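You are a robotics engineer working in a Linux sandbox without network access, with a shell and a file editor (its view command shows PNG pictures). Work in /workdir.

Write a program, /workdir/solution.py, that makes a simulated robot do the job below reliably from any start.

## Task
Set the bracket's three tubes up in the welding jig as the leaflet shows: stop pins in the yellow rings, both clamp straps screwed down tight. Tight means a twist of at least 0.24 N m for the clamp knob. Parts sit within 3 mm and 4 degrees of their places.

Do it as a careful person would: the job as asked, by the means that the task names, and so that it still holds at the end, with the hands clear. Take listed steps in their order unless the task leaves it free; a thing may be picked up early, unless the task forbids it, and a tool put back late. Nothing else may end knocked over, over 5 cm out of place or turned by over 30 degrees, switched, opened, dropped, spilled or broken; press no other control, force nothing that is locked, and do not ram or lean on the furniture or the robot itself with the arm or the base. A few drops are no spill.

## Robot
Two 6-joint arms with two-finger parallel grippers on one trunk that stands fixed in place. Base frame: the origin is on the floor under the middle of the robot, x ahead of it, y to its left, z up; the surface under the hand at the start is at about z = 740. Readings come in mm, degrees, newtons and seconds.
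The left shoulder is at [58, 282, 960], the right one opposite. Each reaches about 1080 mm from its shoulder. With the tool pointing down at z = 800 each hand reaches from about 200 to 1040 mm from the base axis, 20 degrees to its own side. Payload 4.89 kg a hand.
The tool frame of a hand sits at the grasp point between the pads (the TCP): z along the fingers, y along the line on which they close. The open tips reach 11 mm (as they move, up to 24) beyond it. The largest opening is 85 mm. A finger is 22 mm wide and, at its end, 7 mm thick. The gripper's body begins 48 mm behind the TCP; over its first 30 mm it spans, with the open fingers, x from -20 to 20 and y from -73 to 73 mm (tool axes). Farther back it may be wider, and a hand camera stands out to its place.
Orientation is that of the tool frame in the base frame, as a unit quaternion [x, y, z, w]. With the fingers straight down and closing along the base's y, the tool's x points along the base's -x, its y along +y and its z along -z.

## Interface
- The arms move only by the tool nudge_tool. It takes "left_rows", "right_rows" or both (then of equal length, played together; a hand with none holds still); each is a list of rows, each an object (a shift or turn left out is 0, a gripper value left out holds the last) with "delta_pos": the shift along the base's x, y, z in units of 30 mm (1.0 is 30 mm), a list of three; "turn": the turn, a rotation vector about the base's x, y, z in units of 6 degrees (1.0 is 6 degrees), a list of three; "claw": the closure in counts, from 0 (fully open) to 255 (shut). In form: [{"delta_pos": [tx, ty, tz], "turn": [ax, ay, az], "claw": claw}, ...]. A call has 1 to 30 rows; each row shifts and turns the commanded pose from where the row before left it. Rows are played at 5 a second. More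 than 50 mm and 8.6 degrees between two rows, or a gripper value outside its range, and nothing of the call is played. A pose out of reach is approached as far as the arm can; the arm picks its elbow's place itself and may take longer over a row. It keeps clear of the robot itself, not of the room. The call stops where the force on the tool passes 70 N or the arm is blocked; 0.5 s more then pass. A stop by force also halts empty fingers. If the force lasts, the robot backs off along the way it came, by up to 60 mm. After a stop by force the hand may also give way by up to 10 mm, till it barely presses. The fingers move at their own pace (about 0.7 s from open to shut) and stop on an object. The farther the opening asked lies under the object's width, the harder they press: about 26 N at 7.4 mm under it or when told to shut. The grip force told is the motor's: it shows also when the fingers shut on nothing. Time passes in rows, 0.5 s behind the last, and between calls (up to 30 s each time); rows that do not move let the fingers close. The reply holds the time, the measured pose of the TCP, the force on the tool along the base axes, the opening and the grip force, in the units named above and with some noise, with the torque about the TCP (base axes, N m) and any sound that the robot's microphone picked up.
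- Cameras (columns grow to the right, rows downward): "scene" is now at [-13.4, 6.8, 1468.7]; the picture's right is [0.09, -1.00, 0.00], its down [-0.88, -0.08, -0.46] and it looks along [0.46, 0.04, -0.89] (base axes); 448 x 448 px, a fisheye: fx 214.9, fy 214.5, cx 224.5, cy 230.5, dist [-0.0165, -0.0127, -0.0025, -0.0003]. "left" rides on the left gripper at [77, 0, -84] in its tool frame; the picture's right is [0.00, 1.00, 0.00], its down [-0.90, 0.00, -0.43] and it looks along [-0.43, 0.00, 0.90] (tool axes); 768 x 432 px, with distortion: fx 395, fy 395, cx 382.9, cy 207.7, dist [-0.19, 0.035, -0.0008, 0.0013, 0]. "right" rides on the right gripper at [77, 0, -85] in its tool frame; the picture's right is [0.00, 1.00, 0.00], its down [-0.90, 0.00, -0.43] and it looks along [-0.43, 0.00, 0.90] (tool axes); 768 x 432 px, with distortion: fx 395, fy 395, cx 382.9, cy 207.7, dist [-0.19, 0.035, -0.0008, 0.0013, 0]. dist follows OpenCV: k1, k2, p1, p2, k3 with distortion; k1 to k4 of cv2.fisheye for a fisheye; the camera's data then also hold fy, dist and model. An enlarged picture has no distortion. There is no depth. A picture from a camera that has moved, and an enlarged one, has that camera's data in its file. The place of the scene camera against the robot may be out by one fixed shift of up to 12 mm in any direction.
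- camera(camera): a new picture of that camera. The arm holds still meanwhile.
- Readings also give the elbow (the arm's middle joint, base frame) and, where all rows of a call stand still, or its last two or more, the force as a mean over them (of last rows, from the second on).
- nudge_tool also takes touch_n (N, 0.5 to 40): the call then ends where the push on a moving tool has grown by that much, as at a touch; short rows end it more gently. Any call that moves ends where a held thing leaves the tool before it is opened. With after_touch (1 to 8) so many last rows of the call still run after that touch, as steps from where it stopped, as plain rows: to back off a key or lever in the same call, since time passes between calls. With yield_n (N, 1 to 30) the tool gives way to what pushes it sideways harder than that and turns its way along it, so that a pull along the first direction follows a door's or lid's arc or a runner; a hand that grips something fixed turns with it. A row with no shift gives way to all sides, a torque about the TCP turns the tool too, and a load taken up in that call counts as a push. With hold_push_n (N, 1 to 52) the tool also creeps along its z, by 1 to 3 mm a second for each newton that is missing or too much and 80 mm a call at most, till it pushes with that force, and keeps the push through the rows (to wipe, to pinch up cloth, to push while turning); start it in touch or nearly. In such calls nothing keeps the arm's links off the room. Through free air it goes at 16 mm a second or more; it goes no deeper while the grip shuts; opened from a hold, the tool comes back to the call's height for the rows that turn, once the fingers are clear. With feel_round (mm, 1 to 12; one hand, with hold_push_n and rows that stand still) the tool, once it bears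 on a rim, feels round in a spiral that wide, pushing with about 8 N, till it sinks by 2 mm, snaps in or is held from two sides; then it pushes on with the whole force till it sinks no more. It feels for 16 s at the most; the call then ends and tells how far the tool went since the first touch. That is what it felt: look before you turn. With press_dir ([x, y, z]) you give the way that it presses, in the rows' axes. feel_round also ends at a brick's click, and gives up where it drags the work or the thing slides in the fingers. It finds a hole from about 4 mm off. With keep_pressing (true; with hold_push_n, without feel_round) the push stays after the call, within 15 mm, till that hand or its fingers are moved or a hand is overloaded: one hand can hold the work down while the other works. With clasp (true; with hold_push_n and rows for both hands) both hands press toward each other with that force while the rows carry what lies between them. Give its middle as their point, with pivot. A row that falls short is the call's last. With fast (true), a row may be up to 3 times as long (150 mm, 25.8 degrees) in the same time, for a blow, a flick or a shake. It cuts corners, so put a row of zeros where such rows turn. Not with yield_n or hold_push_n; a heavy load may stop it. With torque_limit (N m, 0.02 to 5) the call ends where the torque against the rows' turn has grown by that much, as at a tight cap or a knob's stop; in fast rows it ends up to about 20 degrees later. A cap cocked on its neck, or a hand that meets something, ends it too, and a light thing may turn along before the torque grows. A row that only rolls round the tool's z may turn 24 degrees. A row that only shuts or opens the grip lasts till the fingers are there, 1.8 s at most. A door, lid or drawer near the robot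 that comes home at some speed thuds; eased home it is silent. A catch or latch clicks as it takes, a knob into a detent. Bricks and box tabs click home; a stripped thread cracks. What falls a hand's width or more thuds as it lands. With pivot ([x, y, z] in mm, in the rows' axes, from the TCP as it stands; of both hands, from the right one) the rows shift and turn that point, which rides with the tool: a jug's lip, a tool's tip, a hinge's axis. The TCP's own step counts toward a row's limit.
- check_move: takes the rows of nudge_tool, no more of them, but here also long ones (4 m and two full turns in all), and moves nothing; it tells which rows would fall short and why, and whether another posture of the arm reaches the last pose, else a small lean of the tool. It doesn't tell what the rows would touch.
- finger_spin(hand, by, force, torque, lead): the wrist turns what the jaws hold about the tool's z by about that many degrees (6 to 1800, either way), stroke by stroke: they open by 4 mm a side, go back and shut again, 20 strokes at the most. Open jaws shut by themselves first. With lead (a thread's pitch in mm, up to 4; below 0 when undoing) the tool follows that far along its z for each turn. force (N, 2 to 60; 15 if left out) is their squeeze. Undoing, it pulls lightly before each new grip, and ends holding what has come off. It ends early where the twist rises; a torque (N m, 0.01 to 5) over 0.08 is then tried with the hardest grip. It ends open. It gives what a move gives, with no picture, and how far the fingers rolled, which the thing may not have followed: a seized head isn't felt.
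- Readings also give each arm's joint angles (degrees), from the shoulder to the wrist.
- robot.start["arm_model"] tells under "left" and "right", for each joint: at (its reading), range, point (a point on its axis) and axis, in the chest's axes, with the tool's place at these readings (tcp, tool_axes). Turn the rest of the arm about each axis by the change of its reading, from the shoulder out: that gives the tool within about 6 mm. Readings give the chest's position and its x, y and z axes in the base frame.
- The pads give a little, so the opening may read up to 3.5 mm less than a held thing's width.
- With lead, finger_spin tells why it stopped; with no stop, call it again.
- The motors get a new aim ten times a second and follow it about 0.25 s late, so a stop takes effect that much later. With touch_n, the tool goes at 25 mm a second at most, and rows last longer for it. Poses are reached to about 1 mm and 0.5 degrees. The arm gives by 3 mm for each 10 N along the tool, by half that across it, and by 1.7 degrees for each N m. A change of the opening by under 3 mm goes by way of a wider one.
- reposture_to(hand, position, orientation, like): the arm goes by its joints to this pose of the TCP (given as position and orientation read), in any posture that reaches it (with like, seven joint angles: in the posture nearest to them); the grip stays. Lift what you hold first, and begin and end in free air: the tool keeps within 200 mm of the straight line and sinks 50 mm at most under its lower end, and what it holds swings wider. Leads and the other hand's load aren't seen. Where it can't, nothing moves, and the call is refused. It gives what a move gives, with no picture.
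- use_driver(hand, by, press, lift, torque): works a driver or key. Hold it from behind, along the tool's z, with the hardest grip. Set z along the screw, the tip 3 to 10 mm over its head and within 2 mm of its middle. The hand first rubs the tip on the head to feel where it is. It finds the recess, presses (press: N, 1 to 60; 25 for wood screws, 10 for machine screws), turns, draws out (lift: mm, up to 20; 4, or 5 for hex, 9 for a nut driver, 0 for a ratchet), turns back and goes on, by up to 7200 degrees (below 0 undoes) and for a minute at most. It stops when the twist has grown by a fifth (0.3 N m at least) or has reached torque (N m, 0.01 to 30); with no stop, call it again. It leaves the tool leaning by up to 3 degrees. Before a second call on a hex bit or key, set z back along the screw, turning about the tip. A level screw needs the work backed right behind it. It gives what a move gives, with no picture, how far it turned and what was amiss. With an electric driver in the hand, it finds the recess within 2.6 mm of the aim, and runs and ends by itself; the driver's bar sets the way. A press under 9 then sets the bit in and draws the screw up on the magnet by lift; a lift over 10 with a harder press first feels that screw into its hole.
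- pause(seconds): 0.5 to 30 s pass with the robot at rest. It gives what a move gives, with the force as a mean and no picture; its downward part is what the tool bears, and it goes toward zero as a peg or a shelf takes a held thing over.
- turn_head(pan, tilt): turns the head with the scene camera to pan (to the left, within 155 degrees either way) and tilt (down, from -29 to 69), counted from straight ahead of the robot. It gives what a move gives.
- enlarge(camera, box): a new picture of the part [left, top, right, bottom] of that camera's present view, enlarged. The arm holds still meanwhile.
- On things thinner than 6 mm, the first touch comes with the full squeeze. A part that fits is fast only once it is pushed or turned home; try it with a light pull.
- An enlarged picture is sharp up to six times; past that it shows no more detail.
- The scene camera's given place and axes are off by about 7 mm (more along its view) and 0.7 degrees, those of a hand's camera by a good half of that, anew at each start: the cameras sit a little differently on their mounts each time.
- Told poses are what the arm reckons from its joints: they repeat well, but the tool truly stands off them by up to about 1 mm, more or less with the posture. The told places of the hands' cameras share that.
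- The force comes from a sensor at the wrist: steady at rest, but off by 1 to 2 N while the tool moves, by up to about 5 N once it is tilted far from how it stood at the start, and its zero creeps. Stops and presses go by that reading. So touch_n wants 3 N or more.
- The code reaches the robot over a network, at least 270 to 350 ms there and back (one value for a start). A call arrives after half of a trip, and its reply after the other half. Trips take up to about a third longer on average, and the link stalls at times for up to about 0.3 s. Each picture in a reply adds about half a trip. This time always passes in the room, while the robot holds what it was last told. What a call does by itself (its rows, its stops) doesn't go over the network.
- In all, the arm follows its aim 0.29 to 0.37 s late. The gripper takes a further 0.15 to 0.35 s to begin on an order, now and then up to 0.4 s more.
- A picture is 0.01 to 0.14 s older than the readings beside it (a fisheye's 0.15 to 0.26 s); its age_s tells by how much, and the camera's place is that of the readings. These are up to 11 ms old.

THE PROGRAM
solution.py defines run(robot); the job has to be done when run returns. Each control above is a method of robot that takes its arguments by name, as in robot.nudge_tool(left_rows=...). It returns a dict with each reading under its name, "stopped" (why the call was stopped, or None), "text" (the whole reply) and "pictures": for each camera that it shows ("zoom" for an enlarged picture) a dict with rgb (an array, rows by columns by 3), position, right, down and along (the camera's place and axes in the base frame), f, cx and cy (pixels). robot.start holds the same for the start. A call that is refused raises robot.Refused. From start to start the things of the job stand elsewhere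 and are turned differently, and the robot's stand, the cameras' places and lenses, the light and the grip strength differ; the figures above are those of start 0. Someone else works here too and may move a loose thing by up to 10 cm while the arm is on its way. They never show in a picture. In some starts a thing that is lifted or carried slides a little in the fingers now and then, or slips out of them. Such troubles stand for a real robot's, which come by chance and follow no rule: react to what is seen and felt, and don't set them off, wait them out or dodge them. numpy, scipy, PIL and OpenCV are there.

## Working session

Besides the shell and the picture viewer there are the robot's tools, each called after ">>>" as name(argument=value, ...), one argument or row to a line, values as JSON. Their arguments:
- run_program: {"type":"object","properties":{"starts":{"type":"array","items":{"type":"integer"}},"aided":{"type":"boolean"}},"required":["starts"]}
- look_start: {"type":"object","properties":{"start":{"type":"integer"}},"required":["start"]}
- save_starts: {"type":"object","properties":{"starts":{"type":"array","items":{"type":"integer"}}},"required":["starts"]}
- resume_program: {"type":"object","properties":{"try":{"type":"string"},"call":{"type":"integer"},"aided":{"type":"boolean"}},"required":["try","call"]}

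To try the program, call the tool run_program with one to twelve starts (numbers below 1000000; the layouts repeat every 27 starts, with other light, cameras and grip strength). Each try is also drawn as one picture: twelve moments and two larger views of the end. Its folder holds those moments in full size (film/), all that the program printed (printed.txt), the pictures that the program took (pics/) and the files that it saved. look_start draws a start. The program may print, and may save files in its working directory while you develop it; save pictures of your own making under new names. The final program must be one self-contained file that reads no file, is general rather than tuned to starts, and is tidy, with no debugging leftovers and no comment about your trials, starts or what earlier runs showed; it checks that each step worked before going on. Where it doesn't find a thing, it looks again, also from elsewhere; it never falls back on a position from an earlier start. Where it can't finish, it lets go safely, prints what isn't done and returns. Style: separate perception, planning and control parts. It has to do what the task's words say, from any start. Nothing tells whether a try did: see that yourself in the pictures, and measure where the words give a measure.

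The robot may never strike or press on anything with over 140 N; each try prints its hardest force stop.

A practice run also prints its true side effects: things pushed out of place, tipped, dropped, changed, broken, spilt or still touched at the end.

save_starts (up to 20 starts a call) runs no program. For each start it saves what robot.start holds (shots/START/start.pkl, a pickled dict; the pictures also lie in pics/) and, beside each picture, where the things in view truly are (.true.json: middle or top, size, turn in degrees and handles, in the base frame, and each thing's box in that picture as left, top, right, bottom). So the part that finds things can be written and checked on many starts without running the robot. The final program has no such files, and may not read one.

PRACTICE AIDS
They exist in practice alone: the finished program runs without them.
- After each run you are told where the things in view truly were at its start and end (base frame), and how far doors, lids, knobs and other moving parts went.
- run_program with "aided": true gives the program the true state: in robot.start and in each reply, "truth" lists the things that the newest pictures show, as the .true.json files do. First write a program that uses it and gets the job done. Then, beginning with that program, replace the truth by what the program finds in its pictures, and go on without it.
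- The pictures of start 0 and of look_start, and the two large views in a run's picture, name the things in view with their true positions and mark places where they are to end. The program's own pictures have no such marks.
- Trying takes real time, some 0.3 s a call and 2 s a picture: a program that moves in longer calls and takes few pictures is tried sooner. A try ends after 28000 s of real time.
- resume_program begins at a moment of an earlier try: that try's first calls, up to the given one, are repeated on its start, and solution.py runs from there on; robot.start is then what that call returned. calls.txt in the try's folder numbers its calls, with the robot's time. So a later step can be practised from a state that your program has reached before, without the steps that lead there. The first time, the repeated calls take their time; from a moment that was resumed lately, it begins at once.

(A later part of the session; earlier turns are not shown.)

```bash
cd /workdir && ls && wc -l src/*.py && cat src/a_geometry.py src/b_models.py
```

```text
bak
dev
pics
runs
shots
solution.py
src
start0
  158 src/a_geometry.py
  199 src/b_models.py
  198 src/c_view.py
  363 src/d_parts.py
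  292 src/e_plan.py
  269 src/f_control.py
  366 src/g_job.py
 1845 total
"""Sets a bracket's three tubes up in the welding jig, in the order of the jig's leaflet.

Parts of this file: geometry and models, perception, planning, control, and the job itself.
Lengths are in mm and angles in degrees; a pose is a 4 x 4 matrix in the robot's base frame.
"""
from dataclasses import dataclass, field
from functools import cached_property, lru_cache, partial
from itertools import islice, product

import cv2
import numpy as np
from scipy.ndimage import map_coordinates
from scipy.optimize import least_squares
from scipy.spatial import ConvexHull
from scipy.spatial.transform import Rotation

# ======================================================================================
# Geometry
# ======================================================================================

UP = np.array([0.0, 0.0, 1.0])


def frame(position=(0, 0, 0), axes=None):
    pose = np.eye(4)
    pose[:3, 3] = position
    if axes is not None:
        pose[:3, :3] = axes
    return pose


def shift(x, y, z):
    return frame((x, y, z))


def turn(axis, degrees):
    """A turn about the "x", "y" or "z" axis."""
    i, j = {"x": (1, 2), "y": (2, 0), "z": (0, 1)}[axis]
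    cos, sin = np.cos(np.radians(degrees)), np.sin(np.radians(degrees))
    pose = np.eye(4)
    pose[i, i], pose[i, j], pose[j, i], pose[j, j] = cos, -sin, sin, cos
    return pose


def twist(six):
    """The pose given by a shift and a rotation vector."""
    return frame(six[:3], cv2.Rodrigues(np.radians(np.asarray(six[3:6], float)))[0])


def inverse(pose):
    return frame(-pose[:3, :3].T @ pose[:3, 3], pose[:3, :3].T)


def apply(pose, points):
    return np.asarray(points, float) @ pose[:3, :3].T + pose[:3, 3]


def moved(pose, by):
    return frame(by) @ pose


def difference(start, end):
    """The shift and the rotation vector, in base axes, that lead from one pose to another."""
    rotation = Rotation.from_matrix(end[:3, :3] @ start[:3, :3].T)
    return end[:3, 3] - start[:3, 3], rotation.as_rotvec(degrees=True)


def between(start, end, share):
    offset, rotation = difference(start, end)
    return frame(start[:3, 3] + share * offset, twist([0, 0, 0, *(share * rotation)])[:3, :3] @ start[:3, :3])


def norm(vector):
    return float(np.linalg.norm(vector))


def wrapped(degrees, period=360.0):
    return (degrees + period / 2) % period - period / 2


def heading(vector):
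    return float(np.degrees(np.arctan2(vector[1], vector[0])))


def angle_between(a, b):
    return float(np.degrees(np.arccos(np.clip(np.dot(a, b) / (norm(a) * norm(b)), -1, 1))))


def circle(radius, z, count=24):
    angles = np.linspace(0, 2 * np.pi, count, endpoint=False)
    return np.column_stack([radius * np.cos(angles), radius * np.sin(angles), np.full(count, float(z))])


def corners(xs, ys, zs):
    return np.array(list(product(xs, ys, zs)), float)


FINGERS_DOWN = turn("y", 180)


class Kinematics:
    """A six-joint arm with an offset wrist, measured from the robot's own arm model.

    A posture is (azimuth of the arm's plane, the tool's distance along that plane, its height,
    the wrist's pitch, side tilt and roll).
    """

    def __init__(self, model, chest):
        points, axes = np.array(model["point"]), np.array(model["axis"])
        normal = axes[1]

        def in_plane(vector):
            return norm(vector - normal * (vector @ normal))

        self.shoulder = points[0] + chest
        self.span = in_plane(points[3] - points[1]) + in_plane(points[4] - points[3])
        self.side_offset = (points[5] - points[0]) @ normal
        self.wrist_link = abs((points[6] - points[5]) @ axes[5])
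        self.hand_length = abs((points[5] - np.array(model["tcp"])) @ axes[6])
        self.roll_limit = min(np.abs(model["range"][6]))

    def postures(self, poses):
        poses = np.asarray(poses)
        tool = poses[..., :3, 3] - self.shoulder
        wrist = tool - self.hand_length * poses[..., :3, 2]
        radius = np.maximum(np.hypot(wrist[..., 0], wrist[..., 1]), abs(self.side_offset))
        azimuth = np.arctan2(wrist[..., 1], wrist[..., 0]) - np.arcsin(self.side_offset / radius)
        cos, sin = np.cos(azimuth)[..., None], np.sin(azimuth)[..., None]
        axes = poses[..., :3, :3] @ FINGERS_DOWN[:3, :3]
        along = cos * axes[..., 0, :] + sin * axes[..., 1, :]
        across = cos * axes[..., 1, :] - sin * axes[..., 0, :]
        return np.stack([np.degrees(azimuth),
                         tool[..., 0] * cos[..., 0] + tool[..., 1] * sin[..., 0],
                         poses[..., 2, 3],
                         np.degrees(np.arctan2(along[..., 2], axes[..., 2, 2])),
                         np.degrees(np.arcsin(np.clip(-across[..., 2], -1, 1))),
                         np.degrees(np.arctan2(across[..., 0], across[..., 1]))], -1)

    def pose(self, posture):
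        azimuth, distance, height, pitch, tilt, roll = posture
        wrist = turn("y", pitch) @ turn("x", tilt) @ turn("z", roll) @ FINGERS_DOWN
        place = shift(distance, self.side_offset + self.hand_length * wrist[1, 2], height - self.shoulder[2])
        return frame(self.shoulder) @ turn("z", azimuth) @ place @ wrist

    def spare_reach(self, postures):
        """How much farther out the tool could be in each posture."""
        postures = np.asarray(postures)
        pitch, tilt = np.radians(postures[..., 3]), np.radians(postures[..., 4])
        hand = self.hand_length * np.cos(tilt)
        out = postures[..., 1] + hand * np.sin(pitch) - self.wrist_link * np.cos(pitch)
        up = postures[..., 2] - self.shoulder[2] + hand * np.cos(pitch) + self.wrist_link * np.sin(pitch)
        return np.sqrt(np.maximum(self.span ** 2 - up ** 2, 0)) - out

    def reaches(self, poses, spare=4.0, spare_roll=4.0):
        postures = self.postures(poses)
        return ((self.spare_reach(postures) >= spare) & (postures[..., 1] > 380)
                & (np.abs(postures[..., 5]) <= self.roll_limit - spare_roll) & (np.abs(postures[..., 4]) < 65))



# ======================================================================================
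# Models: the parts, the jig and its bench, and the hand
# ======================================================================================


class Solid:
    """A convex body, as its corner points and the planes of its faces."""

    def __init__(self, points, planes=None):
        self.points = np.asarray(points, float)
        self.planes = np.unique(ConvexHull(self.points).equations.round(4), axis=0) if planes is None else planes
        self.low, self.high = self.points.min(0), self.points.max(0)

    def at(self, pose):
        normals = self.planes[:, :3] @ pose[:3, :3].T
        return Solid(apply(pose, self.points), np.column_stack([normals, self.planes[:, 3] - normals @ pose[:3, 3]]))

    def distance(self, points):
        return (points @ self.planes[:, :3].T + self.planes[:, 3]).max(-1)

    def hides(self, eye, points, grown=0.0):
        """Whether the body lies between the eye and each point."""
        height = self.planes[:, :3] @ eye + self.planes[:, 3] - grown
        slope = (points - eye) @ self.planes[:, :3].T
        crossing = -height / np.where(np.abs(slope) < 1e-9, 1e-9, slope)
        enters = np.where(slope <= -1e-9, crossing, 0).max(-1)
        leaves = np.where(slope > -1e-9, crossing, 1).min(-1)
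        return np.maximum(enters, 0) < np.minimum(leaves, 1)

    @cached_property
    def creases(self):
        """Points along the edges, each with the edge's direction, its share of the length, and both faces' normals."""
        hull = ConvexHull(self.points)
        normals = hull.equations[:, :3]
        rows = []
        for face, neighbours in enumerate(hull.neighbors):
            for corner, other in enumerate(neighbours):
                if other > face and normals[face] @ normals[other] < 0.9999:
                    a, b = self.points[np.delete(hull.simplices[face], corner)]
                    count = int(np.clip(norm(b - a) // 2, 1, 40))
                    rows += [(a + (b - a) * (i + 0.5) / count, (b - a) / count, normals[face], normals[other])
                             for i in range(count)]
        return np.array(rows).transpose(1, 0, 2)

    def skin(self, spacing):
        """Points spread over the body's surface."""
        hull = ConvexHull(self.points)
        points = [self.points]
        for a, b, c in self.points[hull.simplices]:
            count = int(2 * max(norm(b - a), norm(c - a), norm(c - b)) / spacing) + 1
            u, v = (np.indices((count + 1, count + 1)) / count).reshape(2, -1, 1)
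            points.append((a + u * (b - a) + v * (c - a))[(u + v)[:, 0] <= 1 + 1e-9])
        points = np.vstack(points)
        return points[np.unique(np.round(points / spacing), axis=0, return_index=True)[1]]


def box(xs, ys, zs):
    return Solid(corners(xs, ys, zs))


def turned_body(*profile, count=24):
    """A body of revolution from (radius, z) pairs."""
    return Solid(np.vstack([circle(radius, z, count) for radius, z in profile]))


def tube(length, mitre=0.0):
    """Square tube along x with rounded edges; a mitre shortens its +y face at both ends."""
    quarter = circle(2.5, 0, 12)[:4, :2] + 10.0
    section = np.vstack([quarter * signs for signs in product((1, -1), repeat=2)])
    return Solid([(end * (length / 2 - mitre * (y + 12.5)), y, z) for end in (1, -1) for y, z in section])


def tube_top(length, mitre=0.0):
    """The top face alone: a tube's sides mirror whatever it lies on."""
    return Solid([(end * (length / 2 - mitre * (y + 12.5)), y, z) for end in (1, -1) for y in (-12, 12) for z in (11.5, 12.3)])


def knob_outline():
    def rim(angle, inset, z):
        radius = 17.0 + 1.8 * np.cos(np.radians(5 * angle)) - inset
        return radius * np.cos(np.radians(angle)), radius * np.sin(np.radians(angle)), z

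    lobe = Solid([rim(angle, inset, z) for angle in range(-24, 25, 8) for inset, z in ((1.5, -2), (0, 0), (0, 10), (1.8, 12))])
    hub = turned_body((11, -12), (11, 0), count=16)
    return [lobe.at(turn("z", 72 * i)) for i in range(5)] + [turned_body((15.3, -1), (15.3, 11), count=15), hub]


@dataclass(eq=False)
class Kind:
    """A sort of part. Its frame has x along a bar, and z along the axis of a round part."""
    name: str
    count: int
    colour: str
    outline: list
    body: list
    width: float
    twins: list
    round: bool = False

    @cached_property
    def points(self):
        return np.vstack([solid.points for solid in self.body])

    @cached_property
    def skin(self):
        return np.vstack([solid.skin(5.0) for solid in self.body])


PIN_BODY = turned_body((12.5, -17.5), (12.5, 15.5), (10.5, 17.5))
PIN_SHANK = turned_body((5.7, -31.5), (7.7, -29.5), (7.7, -17.5), count=12)
STRAP_BAR = box((-50, 50), (-12.5, 12.5), (-4, 4))
FOUR_FACES = [turn("x", roll) for roll in (0, 90, 180, 270)]

PIN = Kind("stop pin", 3, "gold", [PIN_BODY], [PIN_BODY, PIN_SHANK], 25, [np.eye(4)], round=True)
KNOB = Kind("clamp knob", 2, "red", knob_outline(), [turned_body((18.0, -12), (18.0, 12))], 35, [np.eye(4)], round=True)
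STRAP = Kind("clamp strap", 2, "green", [STRAP_BAR], [STRAP_BAR], 25, FOUR_FACES[::2])
LONG = Kind("long tube", 1, "steel", [tube_top(250)], [tube(250)], 25, FOUR_FACES)
SHORT = Kind("short tube", 1, "steel", [tube_top(175)], [tube(175)], 25, FOUR_FACES)
BRACE = Kind("brace", 1, "steel", [tube_top(149, 1.0)], [tube(149, 1.0)], 25, [np.eye(4), turn("y", 180)])
KINDS = [PIN, KNOB, STRAP, LONG, SHORT, BRACE]


@dataclass(eq=False)
class Part:
    kind: Kind
    pose: np.ndarray
    placed: bool = False

    @property
    def centre(self):
        return self.pose[:3, 3]

    def solids(self):
        return [solid.at(self.pose) for solid in self.kind.body]

    def touches(self, other):
        return any(solid.distance(apply(self.pose, self.kind.skin)).min() < 3 for solid in other.solids())


# The jig's frame lies in the middle of its top face, with x away from the robot.
RINGS = np.array([[100.0, -75, 0], [-50, 125, 0], [0, 25, 0]])
COVERED = [(-100, 25), (-100, 75), (0, -125), (50, -125), (50, 125), (100, 125), (100, 75)]
HOLES = np.array([(x, y, 0.0) for x in range(-100, 101, 50) for y in range(-125, 126, 50) if (x, y) not in COVERED])
HOLE_RADIUS, RING_RADIUS = 7.9, 16.5
CLAMPS = [shift(37.5, -106, 0), shift(-85, 62.5, 0) @ turn("z", 90)]
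STUD_TOP, BENCH_LEVEL, RAIL_LEVEL = 51.5, -16.0, -2.0

BENCH = box((-215, 485), (-600, 600), (-60, BENCH_LEVEL))
PLATE = box((-125, 125), (-150, 150), (BENCH_LEVEL, 0))
FENCE = [box((87.5, 103.5), (59, 128.5), (0, 18)), box((38, 103.5), (112.5, 128.5), (0, 18))]
STUDS = [solid.at(clamp) for clamp in CLAMPS
         for solid in (turned_body((4, 0), (4, STUD_TOP), count=8), turned_body((8, 0), (8, 6.5), count=8))]
HEELS = [solid.at(clamp) for clamp in CLAMPS
         for solid in (box((-52, -32), (-18, 18), (0, 25)), box((-52, -32), (13.5, 18), (25, 30)),
                       box((-52, -32), (-18, -13.5), (25, 30)))]
TABS = [box((-15, 15), (-168, 168), (BENCH_LEVEL, -10))]
STRAP_REST = [box((-92, -77), (-320, -210), (BENCH_LEVEL, RAIL_LEVEL)), box((-32, -17), (-320, -210), (BENCH_LEVEL, RAIL_LEVEL)),
              box((-77, -32), (-275, -255), (BENCH_LEVEL, -9))]
PIN_RACK = [box((76, 113), (-375, -225), (BENCH_LEVEL, 6)), box((85, 105), (-388, -212), (BENCH_LEVEL, -10))]
FIXTURES = [PLATE, *FENCE, *STUDS, *HEELS, *TABS, *STRAP_REST, *PIN_RACK]
RING_MARKS = [turned_body((RING_RADIUS + 1, -0.2), (RING_RADIUS + 1, 0.2), count=12).at(frame(ring)) for ring in RINGS]

# The leaflet stands like a tent; its frame lies in the middle of its front foot.
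LEAFLET = Solid([(x, y, z) for y in (-210, 210) for x, z in ((0, 0), (135, 265), (193, 0))])

CAMERA = frame((77, 0, -85), np.column_stack([(0, 1, 0), (-0.9018, 0, -0.4323), (-0.4323, 0, 0.9018)]))
WIDEST = 85.0


def finger_tip(opening):
    """How far the tips reach beyond the tool's origin."""
    return 11 + np.sqrt(57.5 ** 2 - (37 - (WIDEST - opening) / 2) ** 2) - 44


@lru_cache(maxsize=None)
def fingers(opening):
    """The pads and links of both fingers, in the tool's frame."""
    tip, y = finger_tip(opening), opening / 2
    pad = Solid([(x, y + out, tip - back) for x in (-11, 11) for out, back in ((0, 0), (7.5, 0), (7.5, 7), (0, 38), (7.5, 38))])
    back = Solid([(x, y + out, tip - back) for x in (-8, 8) for out, back in ((7.5, 7), (13, 14), (13, 38), (7.5, 38))])
    link = Solid([(x, y + out, tip - back) for x in (-14, 14) for out, back in ((0, 38), (22, 37), (31, 44), (0, 55))]
                 + [(x, side, z) for x in (-19, 19) for side, z in ((71, -72), (71, -95), (10, -95), (10, -50))])
    return [solid.at(turn("z", yaw)) for solid in (pad, back, link) for yaw in (0, 180)]


PALM = box((-20, 20), (-40, 40), (-100, -48))
HAND_BACK = [turned_body((42, -100), (42, -190), count=12), box((-55, -30), (-18, 18), (-120, -83)),
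             box((30, 98), (-25, 25), (-115, -82)), turned_body((45, -185), (70, -215), (70, -275), (45, -305), count=12)]


@lru_cache(maxsize=None)
def hand_skin(opening):
    """Points on the hand in the tool's frame, and the room that each of them needs."""
    pieces = [(solid, 3.5, 0.0) for solid in fingers(opening)[:4]] + [(solid, 8.0, 3.0) for solid in (*fingers(opening)[4:], PALM)]
    pieces += [(solid, 18.0, 12.0) for solid in HAND_BACK]
    skins = [solid.skin(spacing) for solid, spacing, _ in pieces]
    return np.vstack(skins), np.concatenate([np.full(len(skin), piece[2]) for skin, piece in zip(skins, pieces)])
```

```bash
cd /workdir && cat src/c_view.py
```

```text
# ======================================================================================
# Perception: pictures, the jig, and where the cameras truly sit
# ======================================================================================


def ramp(values, zero_at, one_at):
    return np.clip((values - zero_at) / (one_at - zero_at), 0, 1)


class View:
    """A hand camera's picture, with the camera's place corrected by its mounting error."""

    def __init__(self, picture, mount, tool, opening, wood=None):
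        self.rgb = picture["rgb"]
        u, _, vt = np.linalg.svd(np.column_stack([picture["right"], picture["down"], picture["along"]]))
        self.told = frame(picture["position"], u @ vt)
        self.pose = self.told @ mount
        self.focal = float(picture["f"])
        self.centre = np.array([picture["cx"], picture["cy"]], float) - 0.5
        self.distortion = np.array(picture.get("dist", np.zeros(5)), float)
        self.size = np.array(self.rgb.shape[1::-1])
        self.tool, self.opening, self.wood = tool, opening, wood

    @property
    def eye(self):
        return self.pose[:3, 3]

    def project(self, points, pose=None):
        pose = self.pose if pose is None else pose
        local = (np.asarray(points, float) - pose[:3, 3]) @ pose[:3, :3]
        depth = np.maximum(local[..., 2], 1.0)
        x, y = local[..., 0] / depth, local[..., 1] / depth
        k1, k2, p1, p2, k3 = self.distortion
        r2 = np.minimum(x * x + y * y, 4.0)
        gain = 1 + r2 * (k1 + r2 * (k2 + r2 * k3))
        return self.centre + self.focal * np.stack([x * gain + 2 * p1 * x * y + p2 * (r2 + 2 * x * x),
                                                    y * gain + p1 * (r2 + 2 * y * y) + 2 * p2 * x * y], -1)

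    def inside(self, pixels, border=1.0):
        return np.all((pixels >= border) & (pixels <= self.size - 1 - border), axis=-1)

    def rays(self, pixels):
        plain = (np.asarray(pixels, float).reshape(-1, 1, 2) - self.centre) / self.focal
        plain = cv2.undistortPointsIter(plain, np.eye(3), self.distortion, None, None, (3, 25, 1e-7)).reshape(-1, 2)
        rays = np.column_stack([plain, np.ones(len(plain))]) @ self.pose[:3, :3].T
        return rays / np.linalg.norm(rays, axis=1, keepdims=True)

    def on_level(self, pixels, z):
        rays = self.rays(pixels)
        return self.eye + rays * ((z - self.eye[2]) / np.minimum(rays[:, 2], -1e-3))[:, None]

    def sample(self, image, pixels):
        """The image's values at the pixels; 0 outside it."""
        return map_coordinates(image, [pixels[..., 1], pixels[..., 0]], order=1, cval=0.0)

    def plan_view(self, image, origin, xs, ys):
        """The image as it lies on the x-y plane of the frame `origin`: rows along x, columns along y."""
        grid = np.stack([*np.meshgrid(xs, ys, indexing="ij"), np.zeros((len(xs), len(ys)))], -1)
        pixels = self.project(apply(origin, grid)).astype(np.float32)
        return cv2.remap(image, pixels[..., 0], pixels[..., 1], cv2.INTER_LINEAR)

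    @cached_property
    def hand(self):
        return [solid.at(self.tool) for solid in (*fingers(round(self.opening)), PALM)]

    @cached_property
    def channels(self):
        return cv2.split(self.rgb.astype(np.float32))

    @cached_property
    def log_colour(self):
        return np.log(cv2.GaussianBlur(self.rgb.astype(np.float32), (0, 0), 0.8) + 4)

    @cached_property
    def likeness(self):
        """How much each pixel looks like each material, from 0 to 1, judged against the bench's wood."""
        red, green, blue = np.moveaxis(self.log_colour - self.wood.astype(np.float32), -1, 0)
        cold, vivid = (blue - red) / 0.56, 2 * green - red - blue
        warm = red - green + 0.4 * vivid > 0
        neutral = ramp(np.abs(vivid), 0.3, 0.2)
        unpainted = np.maximum(ramp(cv2.GaussianBlur(vivid, (0, 0), 1.3), -0.04, 0), ramp(green, -0.2, 0.1))
        return {"gold": ramp(vivid, 0.1, 0.44) * warm,
                "green": ramp(vivid, 0.2, 0.8) * ~warm,
                "red": ramp(-vivid, 0.15, 0.6),
                "steel": ramp(cold, 0.4, 0.64) * ramp(cold, 0.95, 0.8) * ramp(green, -1.3, -0.8) * neutral * unpainted,
                "grey": ramp(cold, 0.15, 0.35) * ramp(cold, 0.95, 0.8) * neutral}

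    def brightness(self):
        return np.log(cv2.GaussianBlur(self.rgb.astype(np.float32).mean(2), (0, 0), 0.7) + 15)


def hole_evidence(view, origin, xs, ys):
    """A plan view that is high on dark spots the size of the jig's holes."""
    step = xs[1] - xs[0]
    plan = view.plan_view(view.brightness(), origin, xs, ys)
    spots = cv2.GaussianBlur(plan, (0, 0), 11 / step) - cv2.GaussianBlur(plan, (0, 0), 3.5 / step)
    valid = cv2.erode((plan > 2).astype(np.uint8), np.ones((int(24 / step),) * 2, np.uint8))
    return cv2.GaussianBlur(np.clip(spots, -0.1, 0.3) * valid, (0, 0), 4 / step)


def match_holes(view, origin, reach, yaws):
    """The jig's pose near `origin` (within `reach` in x and y) that best explains the dark spots."""
    step, half = 2.0, 100
    xs, ys = (np.arange(-r - half * step, r + half * step + 1, step) for r in reach)
    evidence = hole_evidence(view, origin, xs, ys)
    rgb = view.rgb.astype(np.float32) + 15
    yellow = view.plan_view(np.clip(np.log(rgb[..., 1] / rgb[..., 2]) - 0.6, 0, 0.3), origin, xs, ys)
    yellow = cv2.GaussianBlur(yellow, (0, 0), 14 / step)
    rows, columns = len(xs) - 2 * half, len(ys) - 2 * half
    best = (-np.inf, None)
    for yaw in yaws:
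        score = np.zeros((rows, columns), np.float32)
        for image, places, weight in ((evidence, HOLES, 1.0), (yellow, RINGS, 4.0)):
            for i, j, _ in np.round(apply(turn("z", yaw), places) / step).astype(int) + half:
                score += weight * image[i:i + rows, j:j + columns]
        i, j = np.unravel_index(score.argmax(), score.shape)
        if score[i, j] > best[0]:
            best = (score[i, j], origin @ shift(xs[i + half], ys[j + half], 0) @ turn("z", yaw))
    return best[1]


def measure_holes(view, jig, slack=4.0):
    """The jig's holes that show clearly, as their places in the jig and their pixels."""
    image = view.brightness()
    angles = np.linspace(0, 2 * np.pi, 40, endpoint=False)
    spokes = np.column_stack([np.cos(angles), np.sin(angles), np.zeros(40)])
    design = spokes + UP
    places, pixels = [], []
    for hole in HOLES:
        ringed = any(np.array_equal(hole, ring) for ring in RINGS)
        radius, sign = (RING_RADIUS, -1) if ringed else (HOLE_RADIUS, 1)
        centre = hole.copy()
        for span in (slack, 2.0, 1.5):
            radii = np.arange(radius - span - 0.5, radius + span + 0.5, 0.1)
            at = view.project(apply(jig, centre + spokes[:, None] * radii[:, None]))
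            if not view.inside(at).all():
                break
            profile = view.sample(image, at)
            rise = sign * (profile[:, 10:] - profile[:, :-10])
            found = radii[rise.argmax(1) + 5]
            weights = np.ones(40)
            for _ in range(8):
                fit = np.linalg.lstsq(design * weights[:, None], found * weights, rcond=None)[0]
                errors = found - design @ fit
                weights = 1 / np.hypot(1, errors / 0.25)
            centre[:2] += fit[:2]
        else:
            if (np.abs(errors) < 0.55).mean() > 0.8 and abs(fit[2] - radius) < 0.9 and np.median(rise.max(1)) > 0.04:
                places.append(hole)
                pixels.append(view.project(apply(jig, centre)))
    return np.array(places).reshape(-1, 3), np.array(pixels).reshape(-1, 2)


@dataclass
class Sighting:
    """The jig's holes as one picture shows them."""
    view: View
    places: np.ndarray
    pixels: np.ndarray

    @classmethod
    def of(cls, view, jig, reach=(16, 16), yaws=(-1, 0, 1)):
        return cls(view, *measure_holes(view, match_holes(view, jig, reach, yaws)))

    def errors(self, jig, camera=None):
        return (self.view.project(apply(jig, self.places), camera) - self.pixels).ravel() * 395 / self.view.focal


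def calibrate(sightings, jig):
    """The camera's mounting error and the jig's pose that agree with sightings from several sides."""
    def poses(x):
        return twist(x[:6]), jig @ twist([*x[6:9], 0, 0, x[9]])

    def residuals(x):
        mount, pose = poses(x)
        arm_errors = x[10:].reshape(-1, 6)
        seen = [s.errors(pose, s.view.told @ twist(error) @ mount) / 0.3 for s, error in zip(sightings, arm_errors)]
        return np.concatenate([*seen, x[:3] / 6, x[3:6] / 0.8, (arm_errors / ([0.5] * 3 + [0.06] * 3)).ravel()])

    start = least_squares(lambda x: residuals(np.r_[x, np.zeros(6 * len(sightings))]), np.zeros(10)).x
    fit = least_squares(residuals, np.r_[start, np.zeros(6 * len(sightings))], loss="soft_l1", f_scale=2.0)
    return poses(fit.x)


def jig_from_here(view, jig):
    """The jig's pose as this one picture has it, which takes out the arm's local error."""
    sighting = Sighting(view, *measure_holes(view, jig, 3.0))
    if len(sighting.places) < 3:
        return jig

    def pose(x):
        return frame(x[:3]) @ jig @ turn("z", x[3])

    fit = least_squares(lambda x: np.r_[sighting.errors(pose(x)) / 0.3, x / [1.0, 1.0, 0.5, 0.1]],
                        np.zeros(4), loss="soft_l1")
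    return pose(fit.x)
```

```bash
cd /workdir && cat src/d_parts.py
```

```text
# ======================================================================================
# Perception: the loose parts and the leaflet
# ======================================================================================

FLAT = np.array([15, 15, 0.01, 0.01, 0.01, 15])
FREE = np.array([15, 15, 8, 12, 12, 15])


def hidden(view, points, solids, grown=0.0):
    """Whether any of the solids lies between the camera and each point."""
    flags = np.zeros(len(points), bool)
    if len(points):
        low, high = np.minimum(points.min(0), view.eye) - grown, np.maximum(points.max(0), view.eye) + grown
        for solid in solids:
            if (solid.high > low).all() and (solid.low < high).all():
                flags |= solid.hides(view.eye, points, grown)
    return flags


def beyond(view, points):
    """Points far along the same lines of sight."""
    rays = points - view.eye
    return view.eye + 1200 * rays / np.linalg.norm(rays, axis=1, keepdims=True)


def in_sight(view, points, solids=()):
    return view.inside(view.project(points), 4) & ~hidden(view, points, view.hand, 1.0) & ~hidden(view, points, solids, 0.5)


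def wood_colour(views, jig):
    """The bench's colour around the jig as this camera shows it."""
    grid = corners(np.arange(-200, 130, 10), np.arange(-400, 401, 10), [BENCH_LEVEL])
    points = apply(jig, grid[(grid[:, 0] < -140) | (np.abs(grid[:, 1]) > 175)])
    samples = []
    for view in views:
        columns, rows = view.project(points[in_sight(view, points)]).round().astype(int).T
        samples.append(view.log_colour[rows, columns])
    samples = np.vstack(samples)
    return np.median(samples - samples[:, 1:2], 0) + np.median(samples[:, 1])


def silhouette(kind, pose, view):
    """Points on a part's outline, the outward normal at each, and the length of outline that each stands for."""
    eye = apply(inverse(pose), view.eye)
    pieces = []
    for solid in kind.outline:
        points, edges, first, second = solid.creases
        rays = points - eye
        rim = (np.sum(rays * first, 1) > 0) != (np.sum(rays * second, 1) > 0)
        rim[rim] = ~np.any([other.hides(eye, eye + 2 * rays[rim], -0.1) for other in kind.outline if other is not solid], 0)
        normals = np.cross(edges[rim], rays[rim] / np.linalg.norm(rays[rim], axis=1, keepdims=True))
        normals *= np.sign(np.sum(normals * (first + second)[rim], 1, keepdims=True))
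        pieces.append((points[rim], normals))
    points, normals = (np.vstack(column) for column in zip(*pieces))
    lengths = np.maximum(np.linalg.norm(normals, axis=1), 1e-9)
    return apply(pose, points), (normals / lengths[:, None]) @ pose[:3, :3].T, lengths


def halfway(view, points, steps):
    """How many steps out from each point the picture is an even mix of the colours on both sides of it."""
    lines = view.project(points[:, None] + np.linspace(-2.5, 3, 12)[:, None] * steps[:, None])
    colours = np.stack([view.sample(channel, lines) for channel in view.channels], -1)
    colours -= colours[:, -2:].mean(1, keepdims=True)
    inner = colours[:, :2].mean(1, keepdims=True)
    mix = np.sum(colours * inner, -1) / (np.sum(inner * inner, -1) + 1)
    return np.clip(0.5 * ramp(mix, 0.2, 0.8).sum(1) - 2.75, -1.5, 2.0)


def leeway(kind, pose, normals, to_eye):
    """How far inside and outside its outline a part's colour may end: metal seen aslant mirrors the room."""
    upward, facing = normals @ pose[:3, 2], to_eye @ pose[:3, 2]
    end_face = np.maximum(upward * facing, 0) * (np.abs(facing) < 0.6) * (kind is PIN)
    side_face = np.maximum(-upward, 0) * (np.abs(normals @ pose[:3, 0]) < 0.5) * (kind.colour == "steel")
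    return -kind.width * end_face, kind.width * side_face


@dataclass
class Match:
    """A pose fitted to pictures; `seen` and `found` are lengths of outline on the part's four sides."""
    kind: Kind
    pose: np.ndarray
    seen: np.ndarray
    found: np.ndarray

    @property
    def score(self):
        return 2 * self.found.sum() - self.seen.sum()

    @property
    def share(self):
        return self.found.sum() / max(self.seen.sum(), 1.0)

    @property
    def good(self):
        return self.found.sum() > 30 and self.share > 0.6 and np.all(self.found > 0.3 * (self.seen - 10))

    @property
    def whole(self):
        return self.good and self.found.min() > 6


class Fitter:
    """Fits parts' outlines to pictures, leaving out what other things hide or share a colour with."""

    def __init__(self, views, scene, ignoring=None):
        self.views, self.scene, self.ignoring = views, scene, ignoring
        self.others = [part for part in scene.parts if part is not ignoring]
        self.screens = scene.obstacles(ignoring)
        self.rings = [ring.at(scene.jig) for ring in RING_MARKS]

    def lookalikes(self, colour):
        solids = [solid for part in self.others if part.kind.colour == colour for solid in part.solids()]
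        return solids + (self.rings if colour == "gold" else [])

    def edges(self, kind, pose, view, span):
        """The visible outline, and how far outside each of its points the colour truly ends."""
        points, normals, lengths = silhouette(kind, pose, view)
        distances = np.linalg.norm(view.eye - points, axis=1)
        to_eye, behind = (view.eye - points) / distances[:, None], beyond(view, points + normals)
        usable = in_sight(view, points + 3 * to_eye, self.screens) & ~hidden(view, behind, self.lookalikes(kind.colour), 0.5)
        if kind.colour == "steel":
            usable &= hidden(view, behind, [self.scene.bench]) & ~hidden(view, behind, [self.scene.leaflet])
        points, normals, lengths, pixel = points[usable], normals[usable], lengths[usable], distances[usable] / view.focal
        inward, outward = leeway(kind, pose, normals, to_eye[usable])
        steps = np.linspace(inward - span - 2 * pixel, outward + span + 2 * pixel, 33, axis=1)
        lines = view.project(points[:, None] + steps[..., None] * normals[:, None])
        profile = view.sample(view.likeness[kind.colour], lines) - 0.5
        last = np.cumsum(profile, 1).argmax(1).clip(0, 31)
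        rows = np.arange(len(points))
        inner, outer = profile[rows, last], profile[rows, last + 1]
        crossed = (inner > 0) & (outer <= 0) & view.inside(lines[rows, last + 1])
        offsets = steps[rows, last] + (steps[:, 1] - steps[:, 0]) * inner / np.maximum(inner - outer, 1e-3) * crossed
        blur = 0.8 if kind.colour == "steel" else halfway(view, points + offsets[:, None] * normals, pixel[:, None] * normals)
        offsets += crossed * pixel * blur
        return points, normals, lengths, pixel, offsets - np.clip(offsets, inward, outward), crossed

    def fit(self, kind, guess, slack, axes=np.eye(3), spans=(9, 9, 5, 3, 2, 1.2, 1.2)):
        """The best pose near the guess; `slack` is its spread in shift and turn along the given axes."""
        basis = np.kron(np.eye(2), axes)
        prior = basis @ np.diag(1 / np.square(slack)) @ basis.T
        pose = guess
        for span in spans:
            information, pull = prior.copy(), prior @ np.concatenate(difference(pose, guess))
            for view in self.views:
                points, normals, lengths, pixel, offsets, crossed = self.edges(kind, pose, view, span)
                rows = np.hstack([normals, np.radians(np.cross(points - pose[:3, 3], normals))])
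                scale = 0.3 * span + 0.3 * pixel
                weights = lengths / 8 * np.where(crossed, 1, 0.3 * (span > 4)) * np.where(offsets, 1, 0.1) / (scale ** 2 + offsets ** 2)
                information += (rows.T * weights) @ rows
                pull += rows.T @ (weights * offsets)
            step = np.linalg.solve(information, pull)
            pose = frame(pose[:3, 3] + step[:3], twist(step)[:3, :3] @ pose[:3, :3])
        return self.judge(kind, pose)

    def judge(self, kind, pose):
        seen, found = np.zeros(4), np.zeros(4)
        for view in self.views:
            _, normals, lengths, pixel, offsets, crossed = self.edges(kind, pose, view, 2.5)
            local = normals @ (view.pose if kind.round else pose)[:3, :3]
            side = np.round(np.arctan2(0.8 * local[:, 1], local[:, 0]) / (np.pi / 2)).astype(int) % 4
            tolerance = (1.0 if kind.colour == "steel" else 0.6) + pixel
            seen += np.bincount(side, lengths, 4)
            found += np.bincount(side, lengths * crossed * ramp(np.abs(offsets), 2 * tolerance, 0.5 * tolerance), 4)
        return Match(kind, pose, seen, found)


def levelled(kind, pose):
    """The nearest attitude in which the part rests on a flat surface, about the same middle."""
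    if kind.round:
        axis = pose[:3, 2]
        if abs(axis[2]) < 0.7:
            return frame(pose[:3, 3]) @ turn("z", heading(axis)) @ turn("y", 90)
        return frame(pose[:3, 3]) @ turn("z", heading(pose[:3, 0])) @ turn("x", 0 if axis[2] > 0 else 180)
    pose = max((pose @ twin for twin in kind.twins), key=lambda twin: twin[2, 2])
    return frame(pose[:3, 3]) @ turn("z", heading(pose[:3, 0]))


def set_on(kind, pose, level):
    return moved(pose, UP * (level - apply(pose, kind.points)[:, 2].min()))


def lean_of(kind, pose):
    return angle_between(pose[:3, 2], levelled(kind, pose)[:3, 2])


def point_shank(fitter, pose):
    """A lying pin's pose, turned so that its shank is at the end where the pictures show grey."""
    def greyness(option):
        points = apply(option, corners((-3, 0, 3), (-3, 0, 3), (-22, -25, -28)))
        values = np.concatenate([view.sample(view.likeness["grey"], view.project(points[in_sight(view, points, [PIN_BODY.at(option)])]))
                                 for view in fitter.views])
        return (values.sum() + 2) / (len(values) + 5)

    return max((pose, pose @ turn("y", 180)), key=greyness)


def fit_loose(fitter, scene, kind, guess):
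    """A loose part's pose near the guess: resting flat if that explains the pictures, else leaning."""
    slack = FREE * ([1, 1, 1, 0.1, 1, 1] if kind.colour == "steel" else 1)
    free = fitter.fit(kind, guess, slack, turn("z", heading(guess[:3, 0]))[:3, :3])
    match = max((fitter.fit(kind, set_on(kind, levelled(kind, free.pose), level), FLAT, spans=(8, 5, 3, 2, 1.2, 1.2))
                 for level in scene.levels_at(free.pose[:3, 3])), key=lambda match: match.score)
    if free.share > match.share + (0.05 if scene.props(kind, free.pose, fitter.ignoring) else 0.3):
        match = free
    if kind is PIN and abs(match.pose[2, 2]) < 0.7:
        match.pose = point_shank(fitter, match.pose)
    return match


def patches(fitter, scene, view, colour):
    """Unexplained patches of a colour, each as points on a level a little over the bench."""
    step, level = 2.5, scene.jig @ shift(0, 0, BENCH_LEVEL + 22)
    xs, ys = np.arange(BENCH.low[0] - 10, 400, step), np.arange(BENCH.low[1] + 10, BENCH.high[1] - 10, step)
    mask = (view.plan_view(view.likeness[colour], level, xs, ys) > 0.5).astype(np.uint8)
    grid = apply(level, np.stack([*np.meshgrid(xs, ys, indexing="ij"), np.zeros(mask.shape)], -1))
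    points = beyond(view, grid[mask > 0])
    mask[mask > 0] = ~hidden(view, points, fitter.lookalikes(colour) + view.hand + [scene.leaflet], 2.0)
    size = 6 if colour == "steel" else 3
    count, labels = cv2.connectedComponents(cv2.morphologyEx(mask, cv2.MORPH_OPEN, np.ones((size, size), np.uint8)))
    found = [grid[labels == label] for label in range(1, count)]
    return [points for points in found if (1200 if colour == "steel" else 250) < len(points) * step ** 2 < 14000]


def guesses(scene, view, kind, patch):
    """Poses in which a part of this kind could make the patch."""
    middle = patch.mean(0)
    yaw = heading(np.linalg.svd(patch - middle, full_matrices=False)[2][0])
    attitudes = {PIN: [np.eye(4)] + [turn("z", yaw + by) @ turn("y", 90) for by in (0, 45, 90, 135)],
                 KNOB: [turn("z", by) for by in (0, 24, 48)],
                 STRAP: [turn("z", yaw) @ turn("x", roll) for roll in (0, 35, -35)],
                 BRACE: [turn("z", yaw), turn("z", yaw + 180)]}.get(kind, [turn("z", yaw)])
    for attitude, level in product(attitudes, scene.levels_at(middle)):
        pose = set_on(kind, attitude, level)
        height = apply(pose, np.vstack([solid.points for solid in kind.outline]))[:, 2].mean()
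        yield moved(pose, view.on_level(view.project(middle), height)[0] * [1, 1, 0])


def discover(views, scene):
    """Adds the parts that the views show and the scene does not hold yet."""
    for colour, view in product(("gold", "red", "green", "steel"), views):
        for patch in patches(Fitter(views, scene), scene, view, colour):
            fitter = Fitter(views, scene)
            tries = [fitter.fit(kind, guess, FLAT, spans=(12, 8, 4, 2)) for kind in scene.missing() if kind.colour == colour
                     for guess in guesses(scene, view, kind, patch)]
            tries = sorted(tries, key=lambda match: -match.score)[:3]
            best = max((fit_loose(fitter, scene, match.kind, match.pose) for match in tries),
                       key=lambda match: match.score, default=None)
            if best is not None and best.whole:
                scene.parts.append(Part(best.kind, best.pose))


def refresh(views, scene):
    """Brings the loose parts up to date with the views, and forgets those that are gone."""
    for part in [part for part in scene.parts if not part.placed]:
        fitter = Fitter(views, scene, part)
        if fitter.judge(part.kind, part.pose).seen.sum() < 70:
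            continue
        starts = [part.pose]
        if part.kind is STRAP:
            starts += [levelled(STRAP, part.pose) @ turn("x", roll) for roll in (0, 35, -35)]
        match = max((fit_loose(fitter, scene, part.kind, start) for start in starts), key=lambda match: match.score)
        if match.whole:
            part.pose = match.pose
        elif not match.good:
            scene.parts.remove(part)
    discover(views, scene)


def fit_in_hand(view, scene, kind, pose):
    """Where a held part truly is: it can slide and swing between the pads, but not across them."""
    across = view.tool[:3, 1]
    ahead = np.cross(across, pose[:3, 2]) if abs(across @ pose[:3, 2]) < 0.7 else view.tool[:3, 0]
    axes = np.column_stack([ahead / norm(ahead), across, np.cross(ahead / norm(ahead), across)])
    spin = 15 if kind is KNOB else 0.7
    fitter = Fitter([view], scene)
    fitter.screens = []
    firm = fitter.fit(kind, pose, [0.7, 0.4, 0.5, 0.5, 1.0, spin], axes, spans=(3, 2, 1.2, 0.8, 0.8))
    slid = fitter.fit(kind, pose, [8, 0.5, 8, 0.7, 15, spin], axes, spans=(12, 9, 9, 5, 3, 2, 1.2, 0.8, 0.8))
    return slid if slid.good and slid.share > firm.share + 0.08 else firm


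def is_in_place(views, scene, part):
    """Whether the views show a placed part where it should be."""
    fitter = Fitter(views, scene, part)
    spins = (0, 24, 48) if part.kind is KNOB else (0,)
    slack = [5, 5, 3, 2, 2, 15 if part.kind is KNOB else 4]
    match = max((fitter.fit(part.kind, part.pose @ turn("z", spin), slack, spans=(6, 5, 3, 2, 1.2, 1.2)) for spin in spins),
                key=lambda match: match.score)
    offset, rotation = difference(part.pose, match.pose)
    trace("sits", part.kind.name, match.good, round(match.share, 2), offset, rotation, truth_error(part.kind, part.pose))
    return (match.good and norm(offset[:2]) < 2.6 and abs(offset[2]) < 3.5
            and norm(rotation[:2]) < 6 and (part.kind.round or abs(rotation[2]) < 3))


def find_leaflet(views, jig):
    """The leaflet's pose: pale paper inside its front face's border, and none outside it."""
    slope = np.array([135, 0, 265]) / np.hypot(135, 265)
    foot = [(y, 1) for y in np.linspace(-195, 195, 14)]
    sides = [(y, rise) for y in (-205, 205) for rise in (20, 50, 80, 110)]
    inner = np.array([(0, y, 0) + slope * (rise + 4) for y, rise in foot + sides])
    outer = np.array([(-7, y, 0) for y, _ in foot] + [(0, y * 1.06, 0) + slope * rise for y, rise in sides])
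    papers = []
    for view in views:
        paper = view.likeness["grey"] * ramp(view.log_colour[..., 1] - view.wood[1], -0.6, -0.3)
        pixels = np.indices(view.size[::-1] // 4)[::-1].reshape(2, -1).T * 4 + 1.5
        clear = ~hidden(view, view.eye + 400 * view.rays(pixels), view.hand)
        clear = cv2.resize(clear.reshape(view.size[::-1] // 4).astype(np.float32), tuple(view.size))
        papers.append(cv2.GaussianBlur((paper - 0.5) * clear, (0, 0), 1.5))

    def best_of(xs, ys, yaws):
        places = corners(xs, ys, [BENCH_LEVEL])
        best = (-np.inf,)
        for yaw in yaws:
            points = apply(jig, places[:, None] + apply(turn("z", yaw), np.vstack([inner, outer])))
            values = sum(view.sample(paper, view.project(points)) for view, paper in zip(views, papers))
            scores = values[:, :len(inner)].sum(1) - values[:, len(inner):].sum(1)
            best = max(best, (scores.max(), *places[scores.argmax(), :2], yaw))
        return best

    _, x, y, yaw = best_of(np.arange(130, 340, 8), np.arange(-300, 301, 12), np.arange(-30, 31, 3))
    score, x, y, yaw = best_of(x + np.arange(-8, 9, 2), y + np.arange(-18, 19, 3), yaw + np.arange(-3, 3.1, 1))
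    return jig @ shift(x, y, BENCH_LEVEL) @ turn("z", yaw) if score > 6 else None


class Scene:
    """What is known of the workplace."""

    def __init__(self, jig):
        self.jig, self.parts = jig, []
        self.bench = BENCH.at(jig)
        self.fixtures = [self.bench] + [solid.at(jig) for solid in FIXTURES]
        self.leaflet = Solid(LEAFLET.points * [1, 2, 1]).at(jig @ shift(150, 0, BENCH_LEVEL))

    def obstacles(self, without=None):
        return self.fixtures + [self.leaflet] + [solid for part in self.parts if part is not without for solid in part.solids()]

    def props(self, kind, pose, without=None):
        """Whether a part in this pose leans, and has something to lean on."""
        skin = apply(pose, kind.skin)
        raised = skin[skin[:, 2] > skin[:, 2].min() + 4]
        return lean_of(kind, pose) > 5 and any(solid.distance(raised).min() < 3 for solid in self.obstacles(without)[1:])

    def missing(self):
        return [kind for kind in KINDS if sum(part.kind is kind for part in self.parts) < kind.count]

    def strays(self):
        """The loose parts that lie on the jig."""
        def on_jig(part):
            return (np.abs(apply(inverse(self.jig) @ part.pose, part.kind.skin)[:, :2]) < PLATE.high[:2] - 12).all(1).any()

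        return [part for part in self.parts if not part.placed and on_jig(part)]

    def levels_at(self, point):
        """The heights of the surfaces that a part around this point could rest on."""
        x, y, _ = apply(inverse(self.jig), point)
        outside = max(abs(x) - PLATE.high[0], abs(y) - PLATE.high[1])
        levels = [BENCH_LEVEL] * int(outside > -25) + [0.0] * int(outside < 15)
        levels += [RAIL_LEVEL] * int(abs(x + 55) < 60 and abs(y + 265) < 80)
        levels += [25.0] * any(part.placed and part.kind.colour == "steel" and part.solids()[0].distance(point) < 30
                               for part in self.parts)
        return [self.jig[2, 3] + level for level in levels]
```

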